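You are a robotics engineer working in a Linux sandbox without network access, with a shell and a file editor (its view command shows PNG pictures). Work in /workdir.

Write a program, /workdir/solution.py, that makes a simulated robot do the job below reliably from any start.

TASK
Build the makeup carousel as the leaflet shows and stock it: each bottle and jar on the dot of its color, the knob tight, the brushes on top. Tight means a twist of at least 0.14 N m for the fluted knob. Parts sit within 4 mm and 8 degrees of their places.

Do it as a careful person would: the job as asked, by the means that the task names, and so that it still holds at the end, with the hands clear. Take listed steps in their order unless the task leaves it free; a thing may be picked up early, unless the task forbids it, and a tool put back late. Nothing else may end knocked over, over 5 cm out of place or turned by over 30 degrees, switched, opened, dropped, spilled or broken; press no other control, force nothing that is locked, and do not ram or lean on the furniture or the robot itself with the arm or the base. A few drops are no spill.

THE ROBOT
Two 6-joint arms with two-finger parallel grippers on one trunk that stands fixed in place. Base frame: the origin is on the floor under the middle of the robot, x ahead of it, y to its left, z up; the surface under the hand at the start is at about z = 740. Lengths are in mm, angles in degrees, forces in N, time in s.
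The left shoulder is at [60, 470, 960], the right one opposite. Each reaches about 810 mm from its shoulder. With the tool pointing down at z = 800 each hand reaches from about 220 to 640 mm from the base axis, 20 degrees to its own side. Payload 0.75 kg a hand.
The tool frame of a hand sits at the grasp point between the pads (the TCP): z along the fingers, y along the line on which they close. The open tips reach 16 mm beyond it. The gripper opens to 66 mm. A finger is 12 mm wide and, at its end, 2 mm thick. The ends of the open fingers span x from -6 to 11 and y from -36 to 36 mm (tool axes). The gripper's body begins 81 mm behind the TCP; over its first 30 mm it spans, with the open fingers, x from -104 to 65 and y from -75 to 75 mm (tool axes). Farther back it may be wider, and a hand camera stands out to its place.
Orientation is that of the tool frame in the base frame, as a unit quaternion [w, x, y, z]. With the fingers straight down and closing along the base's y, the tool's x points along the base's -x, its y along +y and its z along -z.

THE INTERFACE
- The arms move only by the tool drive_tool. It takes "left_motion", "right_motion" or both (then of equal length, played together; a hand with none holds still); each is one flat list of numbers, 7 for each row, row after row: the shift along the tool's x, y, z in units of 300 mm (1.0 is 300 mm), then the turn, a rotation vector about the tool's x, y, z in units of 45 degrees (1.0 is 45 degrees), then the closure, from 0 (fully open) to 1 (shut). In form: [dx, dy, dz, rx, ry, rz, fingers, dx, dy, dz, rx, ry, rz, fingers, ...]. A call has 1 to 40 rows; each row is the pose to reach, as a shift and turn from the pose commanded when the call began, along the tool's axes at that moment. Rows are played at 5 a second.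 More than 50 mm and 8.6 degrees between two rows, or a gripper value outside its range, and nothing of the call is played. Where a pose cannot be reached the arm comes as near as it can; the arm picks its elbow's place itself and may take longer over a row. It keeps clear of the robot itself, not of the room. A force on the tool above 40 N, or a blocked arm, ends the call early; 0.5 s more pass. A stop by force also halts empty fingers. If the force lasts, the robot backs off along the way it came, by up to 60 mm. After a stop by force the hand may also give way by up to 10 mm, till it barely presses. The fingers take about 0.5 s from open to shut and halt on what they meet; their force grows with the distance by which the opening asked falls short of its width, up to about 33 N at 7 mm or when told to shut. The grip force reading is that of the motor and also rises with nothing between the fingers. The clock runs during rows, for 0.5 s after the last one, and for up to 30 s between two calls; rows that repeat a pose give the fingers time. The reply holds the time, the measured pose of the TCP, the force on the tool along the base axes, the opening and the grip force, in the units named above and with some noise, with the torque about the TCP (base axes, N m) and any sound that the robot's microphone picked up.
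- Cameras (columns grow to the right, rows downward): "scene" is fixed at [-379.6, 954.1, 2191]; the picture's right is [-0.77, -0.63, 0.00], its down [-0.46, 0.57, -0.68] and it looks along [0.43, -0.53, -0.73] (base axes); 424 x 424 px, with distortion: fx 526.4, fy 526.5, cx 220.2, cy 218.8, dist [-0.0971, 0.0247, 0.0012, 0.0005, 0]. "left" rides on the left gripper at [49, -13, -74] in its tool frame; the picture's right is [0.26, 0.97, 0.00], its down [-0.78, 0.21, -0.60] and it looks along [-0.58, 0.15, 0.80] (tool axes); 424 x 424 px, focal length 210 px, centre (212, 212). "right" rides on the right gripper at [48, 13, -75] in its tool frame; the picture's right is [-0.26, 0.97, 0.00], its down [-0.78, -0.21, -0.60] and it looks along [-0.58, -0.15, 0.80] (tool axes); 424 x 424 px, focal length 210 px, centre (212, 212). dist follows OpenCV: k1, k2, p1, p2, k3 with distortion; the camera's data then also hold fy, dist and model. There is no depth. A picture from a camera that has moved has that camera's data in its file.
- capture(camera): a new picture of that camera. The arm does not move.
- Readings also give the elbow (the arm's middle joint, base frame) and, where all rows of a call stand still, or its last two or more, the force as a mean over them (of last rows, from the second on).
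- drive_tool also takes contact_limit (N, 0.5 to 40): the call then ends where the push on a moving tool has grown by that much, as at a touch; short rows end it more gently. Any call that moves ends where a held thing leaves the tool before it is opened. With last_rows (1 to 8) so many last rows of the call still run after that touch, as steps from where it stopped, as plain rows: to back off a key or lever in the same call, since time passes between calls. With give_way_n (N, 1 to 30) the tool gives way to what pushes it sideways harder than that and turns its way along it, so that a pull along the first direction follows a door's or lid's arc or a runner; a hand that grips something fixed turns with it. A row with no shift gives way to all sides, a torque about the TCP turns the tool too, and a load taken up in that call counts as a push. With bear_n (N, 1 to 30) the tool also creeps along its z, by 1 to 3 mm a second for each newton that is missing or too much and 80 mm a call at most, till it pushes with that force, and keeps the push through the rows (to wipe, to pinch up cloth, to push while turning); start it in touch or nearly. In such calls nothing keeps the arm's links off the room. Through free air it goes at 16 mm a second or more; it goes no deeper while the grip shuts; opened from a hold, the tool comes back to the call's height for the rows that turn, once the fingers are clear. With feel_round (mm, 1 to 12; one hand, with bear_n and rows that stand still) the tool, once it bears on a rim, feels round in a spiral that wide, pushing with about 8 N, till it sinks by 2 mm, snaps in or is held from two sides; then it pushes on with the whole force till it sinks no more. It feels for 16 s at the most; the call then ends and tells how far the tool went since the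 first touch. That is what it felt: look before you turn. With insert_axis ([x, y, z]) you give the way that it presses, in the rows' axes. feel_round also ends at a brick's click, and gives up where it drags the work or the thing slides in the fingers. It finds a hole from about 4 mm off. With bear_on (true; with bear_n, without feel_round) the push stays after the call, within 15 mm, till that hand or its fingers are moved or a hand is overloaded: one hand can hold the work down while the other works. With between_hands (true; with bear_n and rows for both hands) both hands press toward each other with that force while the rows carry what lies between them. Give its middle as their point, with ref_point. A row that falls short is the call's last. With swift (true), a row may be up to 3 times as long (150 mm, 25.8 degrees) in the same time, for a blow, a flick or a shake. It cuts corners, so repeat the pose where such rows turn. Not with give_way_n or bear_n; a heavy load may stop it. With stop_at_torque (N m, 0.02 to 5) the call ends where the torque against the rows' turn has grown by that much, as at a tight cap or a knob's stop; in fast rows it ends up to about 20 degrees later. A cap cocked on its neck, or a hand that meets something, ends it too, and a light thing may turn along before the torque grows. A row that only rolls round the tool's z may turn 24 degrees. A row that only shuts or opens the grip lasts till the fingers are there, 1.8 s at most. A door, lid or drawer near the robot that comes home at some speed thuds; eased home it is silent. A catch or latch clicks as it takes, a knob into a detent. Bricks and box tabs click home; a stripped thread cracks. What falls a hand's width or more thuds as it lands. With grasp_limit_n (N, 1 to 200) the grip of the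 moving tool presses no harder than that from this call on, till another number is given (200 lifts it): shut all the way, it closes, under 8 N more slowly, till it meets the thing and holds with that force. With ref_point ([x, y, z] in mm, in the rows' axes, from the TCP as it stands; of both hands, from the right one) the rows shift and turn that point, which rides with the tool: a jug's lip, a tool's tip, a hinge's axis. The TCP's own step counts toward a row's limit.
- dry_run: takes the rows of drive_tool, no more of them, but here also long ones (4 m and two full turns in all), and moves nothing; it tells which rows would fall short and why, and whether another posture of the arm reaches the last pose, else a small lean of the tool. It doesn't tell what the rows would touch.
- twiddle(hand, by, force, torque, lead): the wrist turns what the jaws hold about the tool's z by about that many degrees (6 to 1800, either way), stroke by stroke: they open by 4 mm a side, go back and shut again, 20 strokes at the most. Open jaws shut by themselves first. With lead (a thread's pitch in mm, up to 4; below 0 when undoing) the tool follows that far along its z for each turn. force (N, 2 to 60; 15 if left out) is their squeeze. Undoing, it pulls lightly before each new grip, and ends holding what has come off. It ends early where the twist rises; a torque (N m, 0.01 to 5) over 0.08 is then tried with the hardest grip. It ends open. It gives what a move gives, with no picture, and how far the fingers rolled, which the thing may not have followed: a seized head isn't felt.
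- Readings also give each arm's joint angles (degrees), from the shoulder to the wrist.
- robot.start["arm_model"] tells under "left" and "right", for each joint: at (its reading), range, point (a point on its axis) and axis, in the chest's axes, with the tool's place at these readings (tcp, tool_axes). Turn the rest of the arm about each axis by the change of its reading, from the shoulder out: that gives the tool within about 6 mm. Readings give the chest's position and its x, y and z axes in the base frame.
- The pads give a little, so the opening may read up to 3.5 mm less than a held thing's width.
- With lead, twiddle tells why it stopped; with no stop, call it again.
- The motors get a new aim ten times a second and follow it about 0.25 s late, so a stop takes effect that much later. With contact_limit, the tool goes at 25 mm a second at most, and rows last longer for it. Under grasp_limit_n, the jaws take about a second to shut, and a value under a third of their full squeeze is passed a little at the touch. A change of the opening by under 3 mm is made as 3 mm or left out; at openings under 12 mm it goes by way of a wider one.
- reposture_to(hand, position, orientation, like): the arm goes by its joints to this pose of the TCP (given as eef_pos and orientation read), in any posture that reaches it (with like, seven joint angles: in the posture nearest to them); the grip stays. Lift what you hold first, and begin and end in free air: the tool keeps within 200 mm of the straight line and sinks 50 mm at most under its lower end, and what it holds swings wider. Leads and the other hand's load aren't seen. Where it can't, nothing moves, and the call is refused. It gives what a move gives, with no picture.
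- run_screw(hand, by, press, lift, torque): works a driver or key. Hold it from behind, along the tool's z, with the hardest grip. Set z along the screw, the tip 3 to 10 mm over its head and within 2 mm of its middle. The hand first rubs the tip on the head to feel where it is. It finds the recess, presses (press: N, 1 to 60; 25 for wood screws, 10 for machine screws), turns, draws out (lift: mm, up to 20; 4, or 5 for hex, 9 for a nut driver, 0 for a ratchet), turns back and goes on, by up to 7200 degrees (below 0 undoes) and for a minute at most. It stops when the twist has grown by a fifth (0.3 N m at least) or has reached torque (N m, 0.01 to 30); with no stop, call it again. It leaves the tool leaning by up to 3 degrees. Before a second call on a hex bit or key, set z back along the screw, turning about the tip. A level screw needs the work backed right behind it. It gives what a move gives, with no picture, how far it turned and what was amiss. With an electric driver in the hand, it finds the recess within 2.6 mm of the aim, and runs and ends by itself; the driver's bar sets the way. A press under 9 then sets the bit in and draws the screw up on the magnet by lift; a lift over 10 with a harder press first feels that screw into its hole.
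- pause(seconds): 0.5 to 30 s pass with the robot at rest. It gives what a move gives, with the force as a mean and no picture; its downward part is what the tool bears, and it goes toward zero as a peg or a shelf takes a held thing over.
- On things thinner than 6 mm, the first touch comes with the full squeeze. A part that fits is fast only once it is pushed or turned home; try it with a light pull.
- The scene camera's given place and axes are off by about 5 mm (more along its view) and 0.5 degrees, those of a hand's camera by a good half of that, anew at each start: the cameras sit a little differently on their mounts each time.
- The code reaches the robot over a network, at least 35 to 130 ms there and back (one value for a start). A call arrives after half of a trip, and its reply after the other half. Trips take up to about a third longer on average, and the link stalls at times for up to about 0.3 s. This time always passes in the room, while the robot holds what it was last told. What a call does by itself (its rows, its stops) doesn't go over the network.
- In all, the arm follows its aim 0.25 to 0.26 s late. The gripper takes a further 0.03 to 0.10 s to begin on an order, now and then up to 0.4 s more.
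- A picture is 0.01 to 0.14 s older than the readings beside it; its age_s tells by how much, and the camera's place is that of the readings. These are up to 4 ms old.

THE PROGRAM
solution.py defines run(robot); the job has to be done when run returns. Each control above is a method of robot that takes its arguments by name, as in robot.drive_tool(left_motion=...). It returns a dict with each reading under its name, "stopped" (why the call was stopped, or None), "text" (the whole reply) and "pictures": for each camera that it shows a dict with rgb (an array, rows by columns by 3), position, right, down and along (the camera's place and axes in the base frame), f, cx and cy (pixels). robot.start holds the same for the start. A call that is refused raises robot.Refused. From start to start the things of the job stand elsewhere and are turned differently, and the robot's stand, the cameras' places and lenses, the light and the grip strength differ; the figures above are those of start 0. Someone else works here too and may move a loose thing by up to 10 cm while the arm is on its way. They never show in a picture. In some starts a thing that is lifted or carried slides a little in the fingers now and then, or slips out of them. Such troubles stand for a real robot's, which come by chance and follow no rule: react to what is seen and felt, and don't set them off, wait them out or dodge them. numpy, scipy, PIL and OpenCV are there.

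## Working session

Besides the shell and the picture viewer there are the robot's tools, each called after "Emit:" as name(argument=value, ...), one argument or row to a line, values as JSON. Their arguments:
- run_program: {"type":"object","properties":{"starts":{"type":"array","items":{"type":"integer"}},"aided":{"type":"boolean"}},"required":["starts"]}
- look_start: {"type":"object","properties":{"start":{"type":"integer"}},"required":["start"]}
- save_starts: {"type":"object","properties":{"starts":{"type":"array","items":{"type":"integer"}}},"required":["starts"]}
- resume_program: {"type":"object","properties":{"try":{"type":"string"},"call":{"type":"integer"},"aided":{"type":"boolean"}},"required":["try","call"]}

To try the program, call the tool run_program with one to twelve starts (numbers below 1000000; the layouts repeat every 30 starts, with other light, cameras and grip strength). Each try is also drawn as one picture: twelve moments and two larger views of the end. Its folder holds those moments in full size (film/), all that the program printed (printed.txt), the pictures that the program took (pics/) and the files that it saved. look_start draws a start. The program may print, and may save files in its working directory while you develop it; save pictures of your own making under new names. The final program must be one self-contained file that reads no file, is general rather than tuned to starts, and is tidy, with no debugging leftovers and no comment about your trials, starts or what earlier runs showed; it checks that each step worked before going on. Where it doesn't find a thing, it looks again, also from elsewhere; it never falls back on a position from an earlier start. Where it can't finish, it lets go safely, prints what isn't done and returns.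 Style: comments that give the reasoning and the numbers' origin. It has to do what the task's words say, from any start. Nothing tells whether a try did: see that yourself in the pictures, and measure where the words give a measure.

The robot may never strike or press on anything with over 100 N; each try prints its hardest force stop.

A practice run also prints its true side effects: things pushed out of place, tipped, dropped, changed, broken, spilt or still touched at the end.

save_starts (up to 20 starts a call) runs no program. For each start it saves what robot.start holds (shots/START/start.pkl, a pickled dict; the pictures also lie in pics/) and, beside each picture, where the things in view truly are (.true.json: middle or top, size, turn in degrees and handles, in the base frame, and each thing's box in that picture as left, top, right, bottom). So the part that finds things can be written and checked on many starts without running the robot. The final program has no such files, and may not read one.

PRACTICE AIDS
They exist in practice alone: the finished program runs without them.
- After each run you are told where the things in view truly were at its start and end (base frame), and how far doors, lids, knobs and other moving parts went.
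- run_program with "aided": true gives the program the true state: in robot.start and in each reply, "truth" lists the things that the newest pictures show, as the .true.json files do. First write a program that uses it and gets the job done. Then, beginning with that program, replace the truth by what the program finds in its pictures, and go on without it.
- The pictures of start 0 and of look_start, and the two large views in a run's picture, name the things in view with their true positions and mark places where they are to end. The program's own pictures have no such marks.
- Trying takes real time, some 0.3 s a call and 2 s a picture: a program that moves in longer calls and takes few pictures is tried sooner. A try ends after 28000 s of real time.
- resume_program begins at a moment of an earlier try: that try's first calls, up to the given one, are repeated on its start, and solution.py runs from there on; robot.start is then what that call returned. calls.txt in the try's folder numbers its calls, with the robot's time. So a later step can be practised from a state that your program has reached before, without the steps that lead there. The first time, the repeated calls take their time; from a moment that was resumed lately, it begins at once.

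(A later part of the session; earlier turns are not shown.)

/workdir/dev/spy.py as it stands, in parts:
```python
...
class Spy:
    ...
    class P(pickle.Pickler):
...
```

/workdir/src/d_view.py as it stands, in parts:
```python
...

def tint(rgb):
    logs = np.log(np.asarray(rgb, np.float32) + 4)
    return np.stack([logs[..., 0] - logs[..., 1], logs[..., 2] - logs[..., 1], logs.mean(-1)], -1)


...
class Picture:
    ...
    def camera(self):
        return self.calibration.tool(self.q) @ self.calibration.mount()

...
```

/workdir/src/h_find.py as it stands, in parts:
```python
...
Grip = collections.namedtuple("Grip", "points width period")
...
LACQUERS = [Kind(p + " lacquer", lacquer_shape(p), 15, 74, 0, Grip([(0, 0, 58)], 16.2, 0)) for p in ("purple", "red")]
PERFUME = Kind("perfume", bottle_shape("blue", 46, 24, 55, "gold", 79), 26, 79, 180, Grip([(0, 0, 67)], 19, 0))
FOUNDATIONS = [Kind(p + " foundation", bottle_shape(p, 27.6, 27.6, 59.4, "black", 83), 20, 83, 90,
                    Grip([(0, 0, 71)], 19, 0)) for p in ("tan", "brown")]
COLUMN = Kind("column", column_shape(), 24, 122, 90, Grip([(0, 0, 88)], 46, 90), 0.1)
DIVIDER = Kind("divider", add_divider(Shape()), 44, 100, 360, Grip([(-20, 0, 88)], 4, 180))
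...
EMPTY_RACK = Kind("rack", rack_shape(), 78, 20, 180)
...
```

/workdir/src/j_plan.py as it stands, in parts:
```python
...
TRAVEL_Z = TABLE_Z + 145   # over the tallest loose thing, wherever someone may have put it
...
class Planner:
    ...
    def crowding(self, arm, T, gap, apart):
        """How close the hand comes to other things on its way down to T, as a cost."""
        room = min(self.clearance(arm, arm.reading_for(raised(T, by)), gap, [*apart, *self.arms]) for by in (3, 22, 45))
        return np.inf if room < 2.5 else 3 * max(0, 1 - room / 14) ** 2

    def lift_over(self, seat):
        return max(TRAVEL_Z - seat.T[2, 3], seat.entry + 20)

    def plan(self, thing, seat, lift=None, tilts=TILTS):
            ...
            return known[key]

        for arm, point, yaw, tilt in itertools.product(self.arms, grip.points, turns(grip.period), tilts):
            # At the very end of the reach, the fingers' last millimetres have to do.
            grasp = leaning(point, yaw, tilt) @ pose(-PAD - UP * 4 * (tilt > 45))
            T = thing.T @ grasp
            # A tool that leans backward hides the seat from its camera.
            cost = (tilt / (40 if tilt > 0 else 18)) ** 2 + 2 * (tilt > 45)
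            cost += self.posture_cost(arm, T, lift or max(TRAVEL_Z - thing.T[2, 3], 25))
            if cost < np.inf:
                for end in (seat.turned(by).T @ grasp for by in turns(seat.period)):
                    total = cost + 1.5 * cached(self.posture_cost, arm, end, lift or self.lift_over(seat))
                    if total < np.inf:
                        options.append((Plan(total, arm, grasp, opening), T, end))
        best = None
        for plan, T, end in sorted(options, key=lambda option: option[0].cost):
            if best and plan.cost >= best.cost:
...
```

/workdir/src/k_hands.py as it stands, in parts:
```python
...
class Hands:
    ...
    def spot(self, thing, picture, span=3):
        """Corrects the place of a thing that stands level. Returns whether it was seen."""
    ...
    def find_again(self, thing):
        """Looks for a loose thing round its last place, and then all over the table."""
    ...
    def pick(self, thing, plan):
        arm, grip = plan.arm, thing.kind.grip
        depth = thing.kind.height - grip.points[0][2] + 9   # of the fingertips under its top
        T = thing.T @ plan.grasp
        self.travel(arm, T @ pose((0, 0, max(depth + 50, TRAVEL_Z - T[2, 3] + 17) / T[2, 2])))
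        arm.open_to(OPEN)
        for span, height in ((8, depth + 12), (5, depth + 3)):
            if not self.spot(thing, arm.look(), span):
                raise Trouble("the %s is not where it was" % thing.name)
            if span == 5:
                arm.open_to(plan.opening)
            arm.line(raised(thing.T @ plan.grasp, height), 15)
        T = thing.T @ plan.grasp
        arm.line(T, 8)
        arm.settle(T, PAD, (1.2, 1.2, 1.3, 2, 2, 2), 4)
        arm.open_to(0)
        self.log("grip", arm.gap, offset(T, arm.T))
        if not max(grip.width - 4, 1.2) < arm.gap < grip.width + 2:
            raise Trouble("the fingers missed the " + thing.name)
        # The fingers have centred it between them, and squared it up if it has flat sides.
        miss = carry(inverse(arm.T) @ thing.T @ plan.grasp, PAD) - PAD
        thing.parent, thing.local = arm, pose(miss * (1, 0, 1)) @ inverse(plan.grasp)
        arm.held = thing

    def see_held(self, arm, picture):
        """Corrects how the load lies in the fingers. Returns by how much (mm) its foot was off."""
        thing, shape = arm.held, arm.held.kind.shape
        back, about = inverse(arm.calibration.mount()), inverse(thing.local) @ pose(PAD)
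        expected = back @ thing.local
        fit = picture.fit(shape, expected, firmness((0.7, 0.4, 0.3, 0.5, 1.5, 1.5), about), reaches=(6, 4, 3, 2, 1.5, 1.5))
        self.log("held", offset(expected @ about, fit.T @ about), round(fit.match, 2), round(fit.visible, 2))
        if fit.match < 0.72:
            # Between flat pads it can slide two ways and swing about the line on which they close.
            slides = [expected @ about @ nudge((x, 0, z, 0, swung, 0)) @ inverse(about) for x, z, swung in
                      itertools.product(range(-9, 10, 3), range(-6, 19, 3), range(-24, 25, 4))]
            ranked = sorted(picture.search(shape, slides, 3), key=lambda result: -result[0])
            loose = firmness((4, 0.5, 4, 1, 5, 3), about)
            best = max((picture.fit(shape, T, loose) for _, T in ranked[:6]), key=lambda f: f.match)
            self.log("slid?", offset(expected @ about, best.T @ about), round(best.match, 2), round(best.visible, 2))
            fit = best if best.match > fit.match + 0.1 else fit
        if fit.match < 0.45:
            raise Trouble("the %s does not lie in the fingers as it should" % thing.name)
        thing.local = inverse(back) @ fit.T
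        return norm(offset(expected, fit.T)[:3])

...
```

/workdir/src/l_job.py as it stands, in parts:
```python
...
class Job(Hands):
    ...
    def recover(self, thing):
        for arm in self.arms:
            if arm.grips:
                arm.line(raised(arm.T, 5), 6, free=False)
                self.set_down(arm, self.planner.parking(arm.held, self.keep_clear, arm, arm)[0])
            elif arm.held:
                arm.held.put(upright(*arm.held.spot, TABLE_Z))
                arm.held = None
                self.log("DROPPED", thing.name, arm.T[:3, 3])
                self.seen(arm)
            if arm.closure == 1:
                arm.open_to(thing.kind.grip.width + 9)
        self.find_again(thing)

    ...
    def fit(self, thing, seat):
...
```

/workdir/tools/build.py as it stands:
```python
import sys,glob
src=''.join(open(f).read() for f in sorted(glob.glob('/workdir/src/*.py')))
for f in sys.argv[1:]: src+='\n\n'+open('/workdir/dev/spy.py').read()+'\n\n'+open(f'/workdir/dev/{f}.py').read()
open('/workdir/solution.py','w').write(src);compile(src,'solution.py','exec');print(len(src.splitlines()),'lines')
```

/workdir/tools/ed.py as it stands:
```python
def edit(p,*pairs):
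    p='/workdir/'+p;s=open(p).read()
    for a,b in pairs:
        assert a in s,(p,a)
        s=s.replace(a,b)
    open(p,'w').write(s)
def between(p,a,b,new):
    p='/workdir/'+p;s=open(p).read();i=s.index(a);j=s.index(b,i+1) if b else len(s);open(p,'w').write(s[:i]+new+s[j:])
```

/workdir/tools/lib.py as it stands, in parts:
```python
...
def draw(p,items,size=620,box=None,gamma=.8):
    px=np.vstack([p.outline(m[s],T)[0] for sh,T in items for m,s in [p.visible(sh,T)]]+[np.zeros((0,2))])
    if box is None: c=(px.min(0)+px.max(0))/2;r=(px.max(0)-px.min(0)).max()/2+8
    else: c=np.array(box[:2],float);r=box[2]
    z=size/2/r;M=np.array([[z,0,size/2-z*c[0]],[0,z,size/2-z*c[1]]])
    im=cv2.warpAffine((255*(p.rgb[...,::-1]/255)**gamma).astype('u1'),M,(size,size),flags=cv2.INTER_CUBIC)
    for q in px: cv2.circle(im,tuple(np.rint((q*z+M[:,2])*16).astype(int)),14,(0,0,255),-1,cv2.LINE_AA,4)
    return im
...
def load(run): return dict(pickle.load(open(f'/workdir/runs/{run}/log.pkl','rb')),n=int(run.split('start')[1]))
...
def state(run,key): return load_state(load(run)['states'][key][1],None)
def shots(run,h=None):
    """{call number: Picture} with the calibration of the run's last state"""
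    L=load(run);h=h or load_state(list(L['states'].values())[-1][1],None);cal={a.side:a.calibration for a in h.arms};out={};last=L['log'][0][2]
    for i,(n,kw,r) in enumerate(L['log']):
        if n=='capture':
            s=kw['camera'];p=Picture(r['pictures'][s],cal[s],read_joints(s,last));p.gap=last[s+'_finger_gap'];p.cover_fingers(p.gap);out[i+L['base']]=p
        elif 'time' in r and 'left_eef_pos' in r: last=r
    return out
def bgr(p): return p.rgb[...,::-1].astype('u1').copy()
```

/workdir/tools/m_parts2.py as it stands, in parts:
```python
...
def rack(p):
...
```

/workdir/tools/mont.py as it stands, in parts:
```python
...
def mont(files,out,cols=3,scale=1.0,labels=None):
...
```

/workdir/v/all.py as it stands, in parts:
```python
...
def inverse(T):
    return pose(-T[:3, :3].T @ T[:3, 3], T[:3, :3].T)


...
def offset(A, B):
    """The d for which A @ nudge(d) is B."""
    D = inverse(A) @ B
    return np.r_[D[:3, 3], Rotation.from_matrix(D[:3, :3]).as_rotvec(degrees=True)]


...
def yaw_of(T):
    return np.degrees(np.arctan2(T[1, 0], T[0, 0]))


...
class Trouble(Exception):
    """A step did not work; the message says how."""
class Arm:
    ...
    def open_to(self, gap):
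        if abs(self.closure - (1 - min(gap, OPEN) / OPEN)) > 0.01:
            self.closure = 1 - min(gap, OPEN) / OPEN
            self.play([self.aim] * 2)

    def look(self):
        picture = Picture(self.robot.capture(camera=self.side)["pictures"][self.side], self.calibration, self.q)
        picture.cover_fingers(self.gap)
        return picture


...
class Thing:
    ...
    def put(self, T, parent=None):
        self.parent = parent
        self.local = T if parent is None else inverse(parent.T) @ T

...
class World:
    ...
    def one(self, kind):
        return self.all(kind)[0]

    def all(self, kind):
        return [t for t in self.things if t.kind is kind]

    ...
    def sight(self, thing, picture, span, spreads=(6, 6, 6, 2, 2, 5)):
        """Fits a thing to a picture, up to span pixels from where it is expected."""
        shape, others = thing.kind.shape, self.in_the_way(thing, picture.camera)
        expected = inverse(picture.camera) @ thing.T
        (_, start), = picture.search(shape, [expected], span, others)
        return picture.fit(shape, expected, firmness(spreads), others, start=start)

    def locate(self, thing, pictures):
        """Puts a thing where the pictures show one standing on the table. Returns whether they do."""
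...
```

```bash
cd /workdir; grep -v "lowered" runs/024_start7/printed.txt | cut -c1-130 | head -230
```

```text
MARK survey1 49 83
49 dots [ 0.27 -0.59 -0.27 -0.57  0.09 -0.49  0.41  0.7  -0.83  0.96  0.17 -1.   -0.19  0.41 -0.44  0.29 -0.1  -0.37  0.42 -0.12 -
49 order (0, 1)
49 order (2, 3)
49 order (4,)
49 order (5, 6)
49 stow yellow jar right 0.1 [ 340. -520.]
52 spot yellow jar [-0.64  0.87 -0.01 -0.01] 0.85 0.67
54 spot yellow jar [ 0.28  0.32  0.01 -0.07] 0.9 0.65
59 grip 39.4 [ 0.    1.35 -0.05 -0.39 -0.41  0.02]
64 held [ 0.29  0.32 -0.43  0.06 -0.43 -0.1 ] 0.97 0.5
68 stow brush left 0.0 [490. 200.]
73 spot brush [ 0.13 -0.35 -0.03 -0.  ] 0.97 0.41
75 spot brush [-0.16  0.12 -0.03 -0.  ] 0.89 0.45
81 grip 33.2 [ 0.08  1.03  0.99 -0.32  0.01 -0.04]
84 held [-0.22 -0.26 -0.04  0.55 -0.21  0.01] 0.81 0.42
93 spot foot [ 1.13 -0.29 -0.05 -0.  ] 0.8 0.92
95 spot foot [-0.16  0.18  0.2   0.01] 0.85 0.58
103 grip 15.4 [-0.08 -0.15  0.12 -0.73  0.64 -0.01]
112 spot foot [0.26 0.51 0.24 0.02] 0.85 0.53
MARK foot1 112 190
112 plan glide ring right 1.4 0
118 spot foot [-1.52  1.16 -0.26  0.03] 0.9 0.92
120 spot glide ring [ 0.07  0.29 -0.03 -0.01] 0.99 0.73
122 spot glide ring [ 0.26  0.44 -0.02 -1.98] 0.88 0.73
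128 grip 53.2 [ 0.45  0.16  1.08  0.04  0.58 -0.1 ]
the glide ring slipped out of the fingers; trying again
130 DROPPED glide ring [ 398.22 -118.64  842.19]
[]
MARK drop1 131 216
135 spot glide ring [-0.51  0.08 -0.02 -0.  ] 0.95 0.77
135 found glide ring [ 399.49 -118.72] 1
135 plan glide ring right 1.4 0
137 spot foot [-0.17  0.18 -0.26  0.  ] 0.9 0.97
139 spot glide ring [-0.12  0.54 -0.02 -0.01] 0.96 0.73
141 spot glide ring [ 0.21 -0.52 -0.01  0.08] 0.82 0.73
147 grip 53.2 [-0.34 -0.18 -0.2   0.19 -0.19  0.08]
150 held [-1.6   0.17  0.13  0.09 -1.12  0.12] 0.84 0.64
150 spot foot [ 0.91  0.26 -0.13 -0.  ] 0.7 0.43
156 held [ 0.18  0.13 -0.04  0.25 -0.71 -0.02] 0.9 0.64
156 spot foot [-0.46  0.15 -0.08 -0.  ] 0.68 0.5
156 peck [ 0.47 -0.13 29.58  0.69 -0.16  0.26] [1.2, 2.0, 2.3]
161 spot foot [ 0.23  0.09 -0.28 -0.02] 0.79 0.56
161 after [ 0.25 -0.56 -1.04  0.13  0.72  0.02] 0.92 0.53
MARK glide ring1 161 257
161 plan turntable left 0.4 10
167 spot foot [ 0.27 -2.59 -0.01 -0.  ] 0.92 0.79
170 spot turntable [-0.05  0.23  0.8   0.02] 0.96 0.76
172 spot turntable [ 0.42 -0.14  0.56  0.07] 0.91 0.44
177 grip 23.5 [-0.24  1.59  0.37 -0.5  -0.12 -0.19]
181 held [-0.    0.03 -0.74  0.32  0.1   0.14] 0.82 0.21
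181 spot foot [-0.  0.  0. -0.] 0.0 0.0
187 held [ 0.02  0.07 -0.1   0.06  0.03  0.03] 0.85 0.21
187 spot foot [0. 0. 0. 0.] 0.0 0.0
187 peck [-0.2   0.39 21.97  0.19  0.37 -0.38] [-2.9, 5.0, 4.2]
192 spot foot [0. 0. 0. 0.] 0.0 0.0
192 after [-0.02  0.63  1.12 -0.05 -0.01 -0.08] 0.94 0.42
MARK turntable1 192 303
192 plan yellow jar right 0.2 10
198 spot yellow jar [ 0.58  0.12  0.01 -0.  ] 0.9 0.67
200 spot yellow jar [-0.23 -0.17  0.08  0.01] 0.8 0.65
206 grip 39.4 [ 0.29  0.26  0.16  0.27  0.46 -0.15]
210 held [-0.47  0.3  -0.45 -0.15 -0.32  0.22] 0.72 0.48
210 spot turntable [-1.58 -0.51  0.14 -0.29] 0.91 0.3
216 held [ 0.27  0.04 -0.37  0.08  0.14 -0.14] 0.74 0.48
216 spot turntable [ 0.07  0.08  0.25 -0.31] 0.86 0.21
216 peck [-0.37 -0.49  7.45 -0.05  0.04  0.57] [1.0, 0.9, 4.0]
220 spot turntable [ 0.05 -0.25  0.09 -0.08] 0.89 0.31
220 after [-0.27 -0.38  0.8  -0.19 -0.28  0.  ] 0.79 0.56
MARK yellow jar1 220 354
220 plan teal jar right 0.2 0
224 spot teal jar [-0.24  0.1   0.   -0.01] 0.66 0.62
226 spot teal jar [ 0.27  0.8   0.06 -0.04] 0.8 0.63
234 grip 39.7 [ 1.14 -0.25  0.88  0.15  0.87 -0.16]
238 held [-1.05  0.21  0.1  -0.19  1.17 -0.06] 0.67 0.5
238 slid? [ -6.78  -0.26   3.81   0.36 -20.2   -0.05] 0.71 0.25
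238 spot turntable [-0.04 -0.26  0.11 -0.  ] 0.87 0.33
244 held [ 0.5  -0.26 -0.41  0.54  1.4   0.01] 0.56 0.49
244 slid? [ -0.38   0.55   2.33   0.19 -22.02  -0.57] 0.79 0.2
244 spot turntable [-0.48 -0.5  -0.    1.49] 0.83 0.27
244 peck [  8.63   8.98   7.07  14.97 -15.82  -0.71] [-0.7, -2.2, 2.1]
248 spot turntable [ 0.01 -0.14  0.01  0.62] 0.51 0.61
248 after [ 0.65 -2.12  0.24  1.27  0.46 -0.  ] 0.65 0.28
MARK teal jar1 248 397
248 plan purple lacquer right 0.0 0
253 spot purple lacquer [ 0.35  0.43 -0.01 -0.01] 0.91 0.77
255 spot purple lacquer [ 0.59 -0.04 -0.01 -0.01] 0.93 0.77
260 grip 15.9 [ 0.23 -0.36 -0.04  0.02 -0.15  0.09]
264 held [-0.63 -0.07 -0.15 -0.52  0.5   0.  ] 0.86 0.54
264 spot turntable [-0.29  0.04 -0.03  1.19] 0.41 0.21
268 held [ 0.07  0.   -0.12 -0.18 -0.    0.01] 0.93 0.54
268 spot turntable [-1.29  0.16 -0.    1.48] 0.53 0.16
268 peck [-0.74 -2.04 10.79 -0.42  0.01 -0.02] [-3.4, -5.4, 7.5]
278 spot turntable [ 0.1   0.22 -0.05 -1.68] 0.72 0.29
278 after [ 0.59 -0.38 -1.83  1.04  1.59  0.01] 0.85 0.68
MARK purple lacquer1 278 447
278 plan red lacquer right 0.3 10
283 spot red lacquer [ 0.26  0.49 -0.03 -0.84] 0.94 0.78
285 spot red lacquer [ 0.26  0.28 -0.01  0.03] 0.92 0.78
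289 grip 16.2 [-0.25  0.84  1.06 -0.32 -0.09  0.18]
293 held [-0.41  0.16 -0.15  0.54  0.94 -0.84] 0.86 0.57
293 spot turntable [-0.36  0.02  0.2  -0.11] 0.77 0.39
299 held [-0.05  0.01  0.07 -0.19  0.82  0.33] 0.94 0.57
299 spot turntable [-0.19 -0.22  0.17 -0.08] 0.81 0.38
299 peck [ 0.22  0.26  7.63 -0.5  -0.31 -0.11] [0.6, 1.0, 2.9]
303 spot turntable [ 0.52  0.28 -0.16 -0.13] 0.88 0.45
303 after [-0.15  0.72 -2.23 -0.38 -0.29 -0.  ] 0.97 0.67
MARK red lacquer1 303 487
303 plan perfume right 0.1 10
306 spot perfume [-0.47 -0.69 -0.03 -1.21] 0.82 0.77
308 spot perfume [-0.73 -0.13 -0.01 -0.01] 0.81 0.74
314 grip 17.8 [-0.82  1.25  0.64 -0.58 -0.39  0.26]
317 held [ 1.31  0.14  0.37  0.11 -0.56  1.99] 0.68 0.51
317 slid? [-1.15  0.03  4.88  0.29  2.05  1.86] 0.88 0.52
317 spot turntable [-0.11 -0.21  0.16  0.13] 0.92 0.3
322 held [ 0.05  0.01 -0.09  0.18 -0.23  0.41] 0.88 0.53
322 spot turntable [ 0.37 -0.24  0.15  0.57] 0.85 0.24
322 peck [-0.25 -0.28  8.15  0.06  0.26 -0.85] [-2.5, -6.2, 0.3]
326 spot turntable [0.13 0.05 0.04 0.53] 0.89 0.33
326 after [-0.92 -0.34 -1.35  0.39  0.76 -0.45] 0.89 0.61
MARK perfume1 326 523
326 plan tan foundation right 0.1 10
330 spot tan foundation [-0.05  0.01 -0.01  0.38] 0.87 0.75
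332 spot tan foundation [ 0.09 -0.01 -0.03 -0.04] 0.88 0.75
336 grip 17.8 [-0.76  0.33  0.23  0.1  -0.06 -0.29]
339 held [-0.06  0.3  -0.02 -0.13  0.23 -0.73] 0.86 0.54
339 spot turntable [ 0.33  0.09 -0.03 -0.03] 0.85 0.28
344 held [ 0.01  0.08 -0.02  0.11 -0.21 -0.06] 0.91 0.54
344 spot turntable [-0.03  0.03 -0.11  0.25] 0.79 0.24
344 peck [-0.18  0.47  8.72  0.11 -0.18 -0.13] [-2.5, -2.7, 2.1]
348 spot turntable [ 0.04  0.08 -0.07  0.2 ] 0.83 0.29
348 after [-0.89  0.79 -0.21  0.37 -0.17  0.23] 0.87 0.6
MARK tan foundation1 348 558
348 plan brown foundation left 0.3 20
354 spot brown foundation [ 0.26 -0.6  -0.04 -0.75] 0.84 0.75
356 spot brown foundation [ 0.49 -0.03 -0.04 -1.24] 0.8 0.74
361 grip 27.0 [-0.91 -0.27  0.02  0.06 -0.13 -0.09]
the fingers missed the brown foundation; trying again
365 spot brown foundation [ 0.95 -1.36 -0.03  1.88] 0.94 0.63
365 found brown foundation [562.85 156.75] 1
365 plan brown foundation left 0.2 20
367 spot brown foundation [-0.1  -0.47 -0.03 -3.38] 0.87 0.77
369 spot brown foundation [ 0.15 -0.64 -0.04  1.58] 0.77 0.64
373 grip 27.0 [-0.23 -0.49  0.51  0.03 -0.08 -0.21]
the fingers missed the brown foundation; trying again
377 spot brown foundation [-0.13 -1.13 -0.03 -0.36] 0.94 0.76
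377 found brown foundation [560.15 159.34] 1
377 plan brown foundation left 0.2 20
379 spot brown foundation [ 0.34 -0.76 -0.08 -1.86] 0.96 0.77
381 spot brown foundation [-0.1   0.15 -0.07 -0.6 ] 0.9 0.65
385 grip 27.0 [0.27 0.15 1.17 0.18 0.04 0.22]
the fingers missed the brown foundation; trying again
389 spot brown foundation [-0.94  0.39 -0.03 -0.4 ] 0.95 0.76
389 found brown foundation [560.28 159.77] 1
389 plan brown foundation left 0.2 20
391 spot brown foundation [-0.18 -0.88 -0.07 -2.14] 0.95 0.77
393 spot brown foundation [-0.39 -0.06 -0.02  0.09] 0.92 0.63
401 grip 17.8 [ 0.06  1.47 -0.69 -0.59  0.41  0.16]
404 held [-0.7  -0.23  0.05  0.4   0.47 -1.08] 0.83 0.44
404 spot turntable [ 0.24  1.2   0.22 -0.09] 0.75 0.22
408 held [-0.78  0.24  0.07  0.51 -0.2  -0.09] 0.87 0.44
408 spot turntable [ 0.12  0.29  0.36 -0.21] 0.64 0.19
408 peck [-0.78 -1.26  7.16 -0.36  0.69  0.1 ] [1.6, -2.5, 2.0]
412 spot turntable [-0.08  0.26  0.24 -0.91] 0.75 0.22
412 after [-0.83 -0.46 -0.85  1.14  0.19  1.3 ] 0.89 0.55
MARK brown foundation1 412 644
412 plan column left 0.2 20
415 spot column [0.74 0.06 0.06 0.34] 0.9 0.35
417 spot column [-0.14 -0.04  0.14 -0.21] 0.9 0.35
420 grip 45.4 [ 0.2  -0.22  1.42 -0.16 -0.3   0.12]
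423 held [-0.25  0.03 -0.2  -0.06  0.31 -0.11] 0.86 0.31
423 spot turntable [-0.19  0.08  0.3   0.13] 0.69 0.21
426 held [ 0.07 -0.05 -0.2   0.04 -0.04  0.06] 0.85 0.31
426 spot turntable [ 0.61 -0.06  0.4   0.  ] 0.69 0.19
426 peck [ 0.18  0.34 26.16  0.1   0.06 -0.15] [-0.1, -1.0, 2.7]
431 spot turntable [-0.43  0.36  0.34 -0.12] 0.8 0.27
431 after [ 0.36 -0.62  1.09  0.06 -0.14 -0.04] 0.85 0.35
MARK column1 431 690
431 plan divider right 2.4 10
436 spot divider [ 0.66  0.2   0.01 -0.09] 0.92 0.44
438 spot divider [ 0.2   0.06 -0.    0.04] 0.88 0.44
442 grip 2.7 [-0.8   0.64 -0.09  0.15  0.07  0.11]
445 held [-0.23  0.02  0.03 -0.06  0.6   0.03] 0.79 0.48
445 spot turntable [ 0.13 -1.16 -0.11 -0.06] 0.74 0.25
450 held [-0.21 -0.08  0.04 -0.1  -0.13 -0.01] 0.89 0.49
450 spot turntable [ 0.19 -0.15 -0.11  0.07] 0.69 0.25
450 peck [-0.16  1.16 93.82  0.24 -0.07  0.27] [6.1, 10.8, -0.2]
459 spot turntable [ 0.06 -0.34 -0.04  0.11] 0.64 0.24
459 after [-0.01 -0.22 -3.51  0.28 -0.03 -0.47] 0.84 0.16
MARK divider1 459 757
459 plan divider right 2.1 20
462 spot divider [-0.22  0.08 -0.    0.05] 0.94 0.43
464 spot divider [ 0.42 -0.16 -0.   -0.13] 0.96 0.36
468 grip 2.7 [ 0.38 -0.19 -0.13 -0.14  0.25  0.04]
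471 held [-0.24  0.03  0.04  0.   -0.15  0.17] 0.9 0.37
471 spot turntable [ 0.04  0.72 -0.19 -0.21] 0.76 0.33
476 held [-0.4  -0.04 -0.   -0.11 -0.45 -0.04] 0.96 0.37
476 spot turntable [-0.84 -0.31 -0.18  0.02] 0.75 0.31
476 peck [-1.67 -1.02 94.52 -0.35  0.7  -0.22] [0.2, 1.1, 2.8]
485 spot turntable [-0.62 -0.14 -0.16  0.2 ] 0.71 0.27
485 after [-0.13 -0.08 -0.92  0.18 -0.22  0.15] 0.87 0.24
MARK divider2 485 840
485 plan divider right 0.8 0
488 spot divider [-14.22   2.94  -0.01  -2.1 ] 0.89 0.37
490 spot divider [ 3.65  0.95  0.   -0.64] 0.51 0.48
the divider is not where it was; trying again
MARK end1 547 942
Traceback (most recent call last):
  File "solution.py", line 1769, in persist
    return step(thing, *details)
  File "solution.py", line 1842, in fit
    self.pick(thing, plan)
    ~~~~~~~~~^^^^^^^^^^^^^
  File "solution.py", line 1645, in pick
    raise Trouble("the %s is not where it was" % thing.name)
<run_path>.Trouble: the divider is not where it was

During handling of the above exception, another exception occurred:

Traceback (most recent call last):
  File "solution.py", line 1994, in run
    try: h.build()
         ~~~~~~~^^
  File "solution.py", line 1929, in build
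    self.fit_all(every(DIVIDER), [Seat(turntable, upright(0, 0, 0, yaw) @ upright(60.5, 0, FLOOR), 360, 100, turntable)
    ~~~~~~~~~~~~^^^^^^^^^^^^^^^^^^^^^^^^^^^^^^^^^^^^^^^^^^^^^^^^^^^^^^^^^^^^^^^^^^^^^^^^^^^^^^^^^^^^^^^^^^^^^^^^^^^^^^^
```

View /workdir/runs/024_start7/film.png

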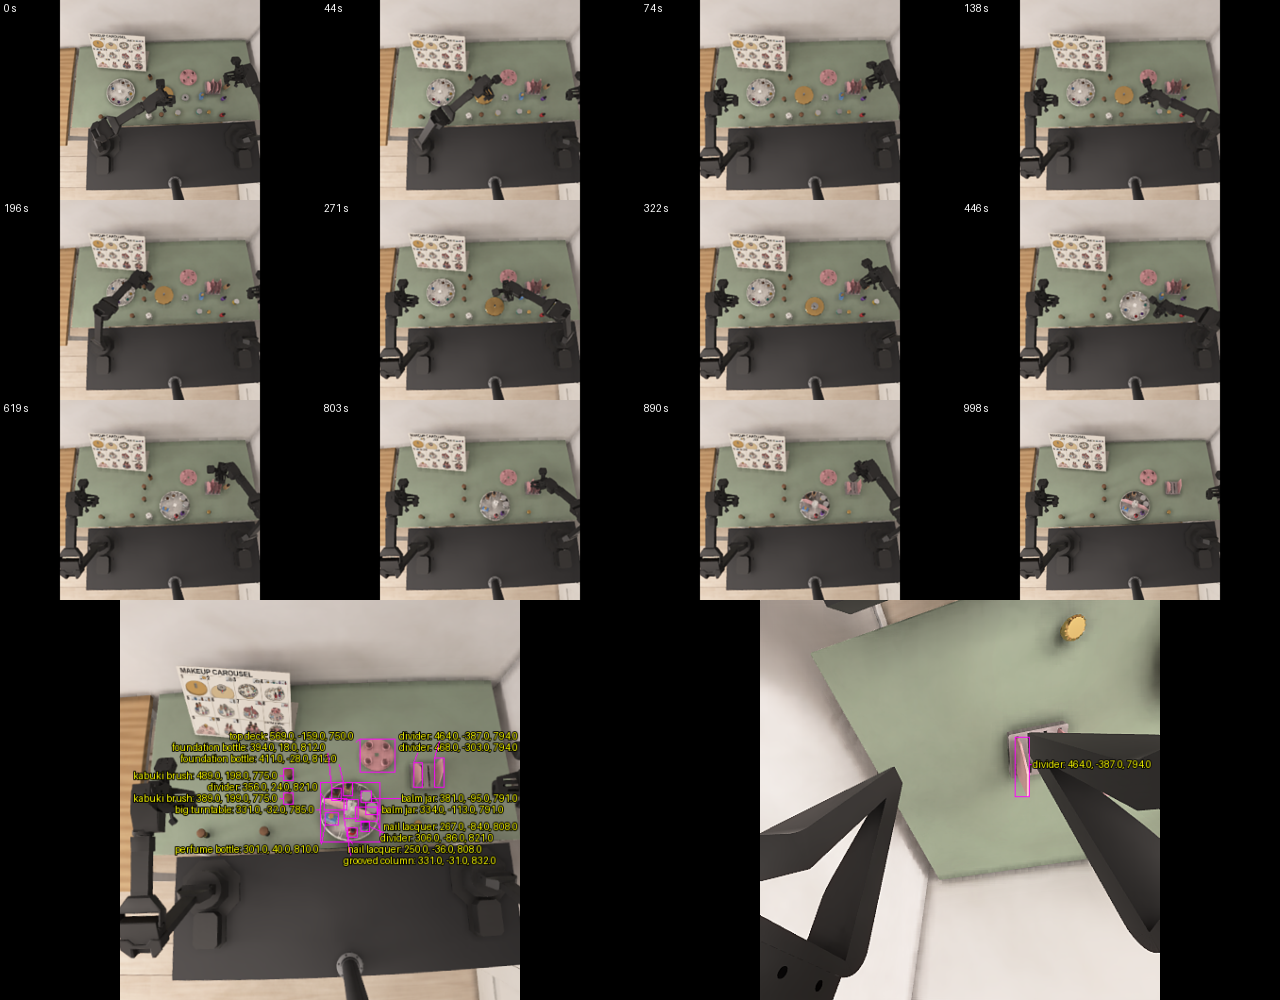

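```bash
cd /workdir/tools; cat mont.py; cat > t9.py <<'E'
from lib import *
R='024_start7';P=shots(R);L=load(R)
for i in range(126,131): n,kw,r=L['log'][i];print(i,n,r['time'],r['right_finger_gap'],r['right_grip_force'],r['right_eef_pos'],r['stopped'],r['text'].split('\n')[0][:150])
ims=[bgr(P[k]) for k in (122,135,150,216,238,244,317,322,356,488,490,264)]
cv2.imwrite('../v/a.png',np.vstack([np.hstack(ims[i:i+4]) for i in (0,4,8)]))
E
python3 t9.py; ls ../runs/024_start7; sed -n 128,133p ../runs/024_start7/calls.txt | cut -c1-300
```

```text
import sys,cv2,numpy as np
def mont(files,out,cols=3,scale=1.0,labels=None):
    ims=[]
    for i,f in enumerate(files):
        im=cv2.imread(f) if isinstance(f,str) else f
        im=cv2.resize(im,None,fx=scale,fy=scale,interpolation=cv2.INTER_CUBIC)
        lab=labels[i] if labels else (f.split('/')[-1] if isinstance(f,str) else '')
        cv2.putText(im,str(lab),(4,14),0,0.5,(0,255,255),1)
        ims.append(im)
    h=max(i.shape[0] for i in ims);w=max(i.shape[1] for i in ims)
    rows=(len(ims)+cols-1)//cols
    M=np.zeros((rows*h,cols*w,3),np.uint8)
    for i,im in enumerate(ims): M[i//cols*h:i//cols*h+im.shape[0],i%cols*w:i%cols*w+im.shape[1]]=im
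    cv2.imwrite(out,M)
if __name__=='__main__':
    mont(sys.argv[4:],sys.argv[1],int(sys.argv[2]),float(sys.argv[3]))
calls.txt
film
film.png
log.pkl
pics
printed.txt
solution.py
128 268.4 s drive_tool
129 270.6 s drive_tool
130 271.5 s reposture_to
131 271.6 s capture
132 273.0 s drive_tool
133 276.8 s drive_toolTraceback (most recent call last):
  File "/workdir/tools/t9.py", line 2, in <module>
    R='024_start7';P=shots(R);L=load(R)
                     ~~~~~^^^
  File "/workdir/tools/lib.py", line 38, in shots
    s=kw['camera'];p=Picture(r['pictures'][s],cal[s],read_joints(s,last));p.gap=last[s+'_finger_gap'];p.cover_fingers(p.gap);out[i+L['base']]=p
                                              ~~~^^^
KeyError: 'scene'
```

View /workdir/v/a.png

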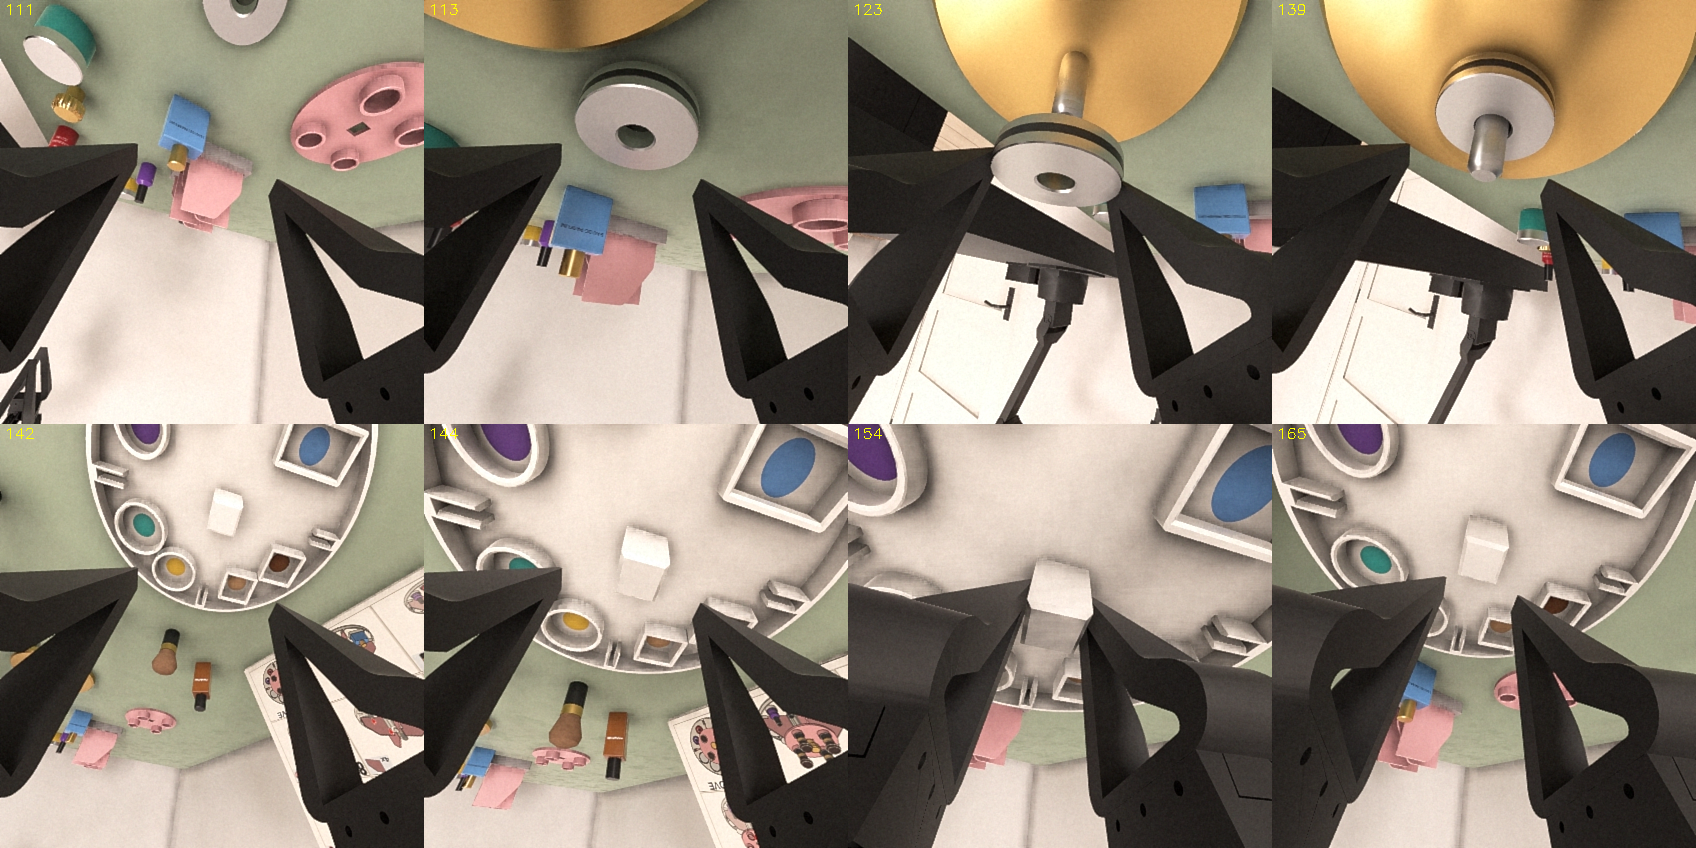

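```bash
cd /workdir/tools; sed -i "s/        if n=='capture':/        if n=='capture' and kw['camera']!='scene':/" lib.py; cat > t9.py <<'E'
from lib import *
R='024_start7';P=shots(R);L=load(R)
for i in range(126,131): n,kw,r=L['log'][i];print(i,n,r['time'],r['right_finger_gap'],r['right_grip_force'],r['right_eef_pos'],r['stopped'],r['text'].split('\n')[0][:150])
K=(216,238,244,317,322,356,488,490)
mont([bgr(P[k]) for k in K],'../v/a.png',4,1,K)
E
python3 t9.py
```

```text
126 drive_tool 266.2 65.9 0.2 [399.2, -116.6, 755.9] None time: 266.2
127 drive_tool 267.2 65.9 0.1 [398.2, -117.6, 755.9] None time: 267.2
128 drive_tool 268.4 53.2 32.7 [398.3, -117.8, 755.9] None time: 268.4
129 drive_tool 270.6 0.0 25.8 [398.6, -115.9, 844.4] stopped in row 6 (right hand): the held thing left the tool; the commanded pose is now the measured one time: 270.6
130 reposture_to 271.5 0.0 25.8 [398.4, -116.8, 840.8] None time: 271.5
```

View /workdir/v/a.png

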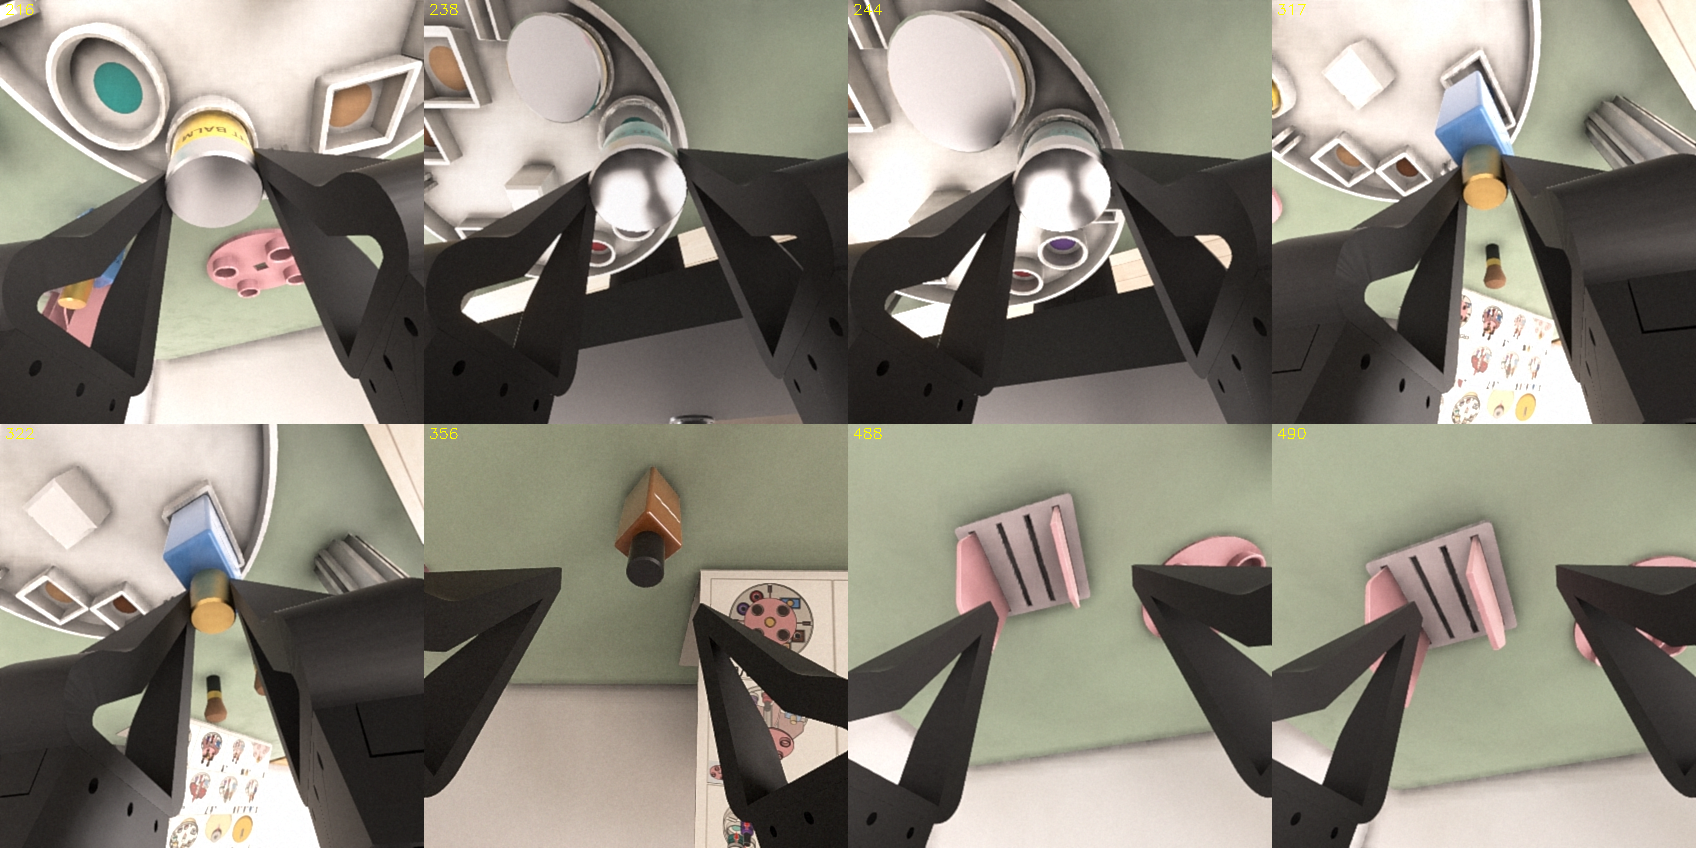

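```bash
cd /workdir; grep -E "^(32[2-4]|24[4-6]|26[89]|27[0-7]) " runs/024_start7/printed.txt | cut -c1-120; cat > /tmp/e.py <<'E'
import sys;sys.path.insert(0,'tools')
from ed import *
edit('src/j_plan.py',("return max(TRAVEL_Z - seat.T[2, 3], seat.entry + 20)","return max(TRAVEL_Z - seat.T[2, 3], seat.entry + 25, 35)"),
("for by in (3, 22, 45))","for by in (3, 18, 35))"),
("max(TRAVEL_Z - thing.T[2, 3], 25))","max(TRAVEL_Z - thing.T[2, 3], 35))"))
edit('src/h_find.py',("Grip([(0, 0, 67)], 19, 0)","Grip([(0, 0, 69.5)], 19, 0)"),("Grip([(0, 0, 71)], 19, 0)","Grip([(0, 0, 74)], 19, 0)"))
edit('src/k_hands.py',
("""            best = max((picture.fit(shape, T, loose) for _, T in ranked[:6]), key=lambda f: f.match)
""","""            best = max((picture.fit(shape, T, loose) for _, T in ranked[:6]), key=evidence)
"""),
("fit = best if best.match > fit.match + 0.1 else fit","fit = best if evidence(best) > 1.2 * evidence(fit) else fit"),
("""            if not self.spot(thing, arm.look(), span):
                raise Trouble("the %s is not where it was" % thing.name)
""","""            # Seen edge on, a divider hardly shows its place. Its rack does.
            if not self.spot(thing.parent if thing.kind is DIVIDER else thing, arm.look(), span):
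                raise Trouble("the %s is not where it was" % thing.name)
"""))
edit('src/d_view.py',("""

def tint(rgb):""","""

def evidence(fit):
    \"\"\"How much speaks for a fit. About a quarter of any outline finds edges by chance.\"\"\"
    return fit.visible * (fit.match - 0.25)


def tint(rgb):"""))
edit('src/l_job.py',("arm.open_to(thing.kind.grip.width + 9)\n        self.find_again(thing)","arm.open_to(max(arm.gap, thing.kind.grip.width) + 12)\n        self.find_again(thing.parent if thing.parent and thing.kind is DIVIDER else thing)"))
E
python3 /tmp/e.py; cd tools; cat > t9.py <<'E'
from lib import *
R='024_start7';P=shots(R);h=state(R,'divider2');w=h.world;rack=w.one(EMPTY_RACK);print(rack.T[:3,3],yaw_of(rack.T))
for k in (488,490):
    f=w.sight(rack,P[k],8,(6,6,.15,.1,.1,4));print(k,offset(rack.T,P[k].camera@f.T),f.match,f.visible)
    for d in w.all(DIVIDER):
        if d.parent is rack: f=w.sight(d,P[k],1,(1,1,.15,.1,.1,1));print('   ',offset(d.T,P[k].camera@f.T),f.match,f.visible)
ks=[k for k in P if k>490];print(ks)
for n in (1,2,3):
    T=rack.T;print(w.locate(rack,[P[k] for k in ks[:n]]),offset(T,rack.T));rack.put(T)
mont([draw(P[k],[(EMPTY_RACK.shape,inverse(P[k].camera)@rack.T)]) for k in (488,490)],'../v/a.png',2)
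E
python3 t9.py
```

```text
244 held [ 0.5  -0.26 -0.41  0.54  1.4   0.01] 0.56 0.49
244 slid? [ -0.38   0.55   2.33   0.19 -22.02  -0.57] 0.79 0.2
244 spot turntable [-0.48 -0.5  -0.    1.49] 0.83 0.27
244 peck [  8.63   8.98   7.07  14.97 -15.82  -0.71] [-0.7, -2.2, 2.1]
245 lowered -2 [-1.68 -2.67 -0.99 -0.13 -0.    0.4 ] [-0.2, -1.0, 5.8]
268 held [ 0.07  0.   -0.12 -0.18 -0.    0.01] 0.93 0.54
268 spot turntable [-1.29  0.16 -0.    1.48] 0.53 0.16
268 peck [-0.74 -2.04 10.79 -0.42  0.01 -0.02] [-3.4, -5.4, 7.5]
269 lowered -2 [-3.27  2.66  9.95  0.62  0.49  0.02] [-4.1, -5.3, 22.7]
271 lowered -3 [-4.28  2.84  9.96  0.78  0.77  0.01] [-3.4, -5.9, 22.2]
273 lowered -2 [-3.16  3.03 10.12  0.6   0.75 -0.19] [-1.8, -0.7, 20.6]
275 lowered -2 [-2.4   1.02 -1.9  -0.01  0.65 -0.08] [1.6, 1.1, 4.7]
322 held [ 0.05  0.01 -0.09  0.18 -0.23  0.41] 0.88 0.53
322 spot turntable [ 0.37 -0.24  0.15  0.57] 0.85 0.24
322 peck [-0.25 -0.28  8.15  0.06  0.26 -0.85] [-2.5, -6.2, 0.3]
323 lowered -2 [ 0.09 -0.7  -1.32 -0.18  0.31 -0.42] [1.2, 0.9, 2.4]
[ 465.4  -345.17  740.  ] 177.22935308630983
488 [-0.63 -0.08  0.04  0.    0.04 -0.  ] 0.8957055214723927 0.49096385542168675
    [ 0.2  -0.29  0.   -0.    0.01  0.1 ] 0.9 0.3825136612021858
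    [ 0.72  0.24  0.   -0.01  0.01 -0.02] 0.8730964467005076 0.5382513661202186
490 [-0.77 -0.12  0.07  0.01  0.04 -0.06] 0.9029126213592233 0.6204819277108434
    [-0.66  0.31  0.01  0.01 -0.02 -0.15] 0.9557522123893806 0.3087431693989071
    [ 1.28  0.12 -0.01 -0.    0.02  0.09] 0.9349112426035503 0.46174863387978143
[492, 495, 499, 503, 506, 508, 511, 513, 515, 517, 520, 522, 526, 529, 531, 534, 536, 538, 540, 543, 545]
False [0. 0. 0. 0. 0. 0.]
False [0. 0. 0. 0. 0. 0.]
False [0. 0. 0. 0. 0. 0.]
```

View /workdir/v/a.png

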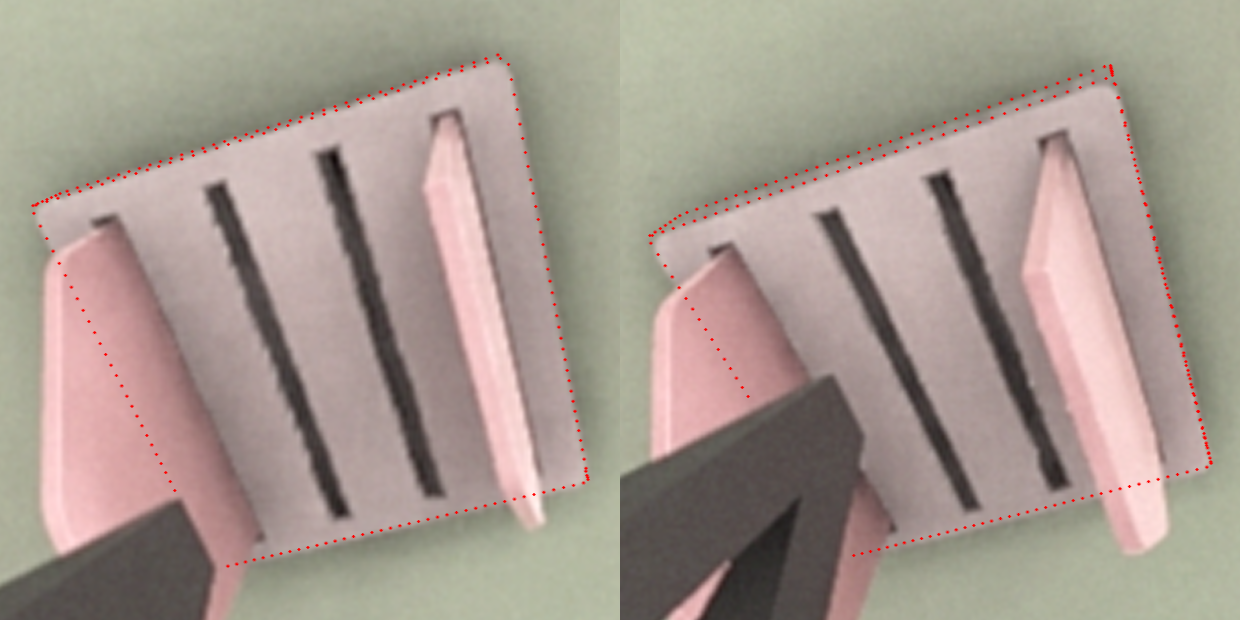

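```bash
cd /workdir; python3 tools/build.py full
```

```text
2002 lines
```

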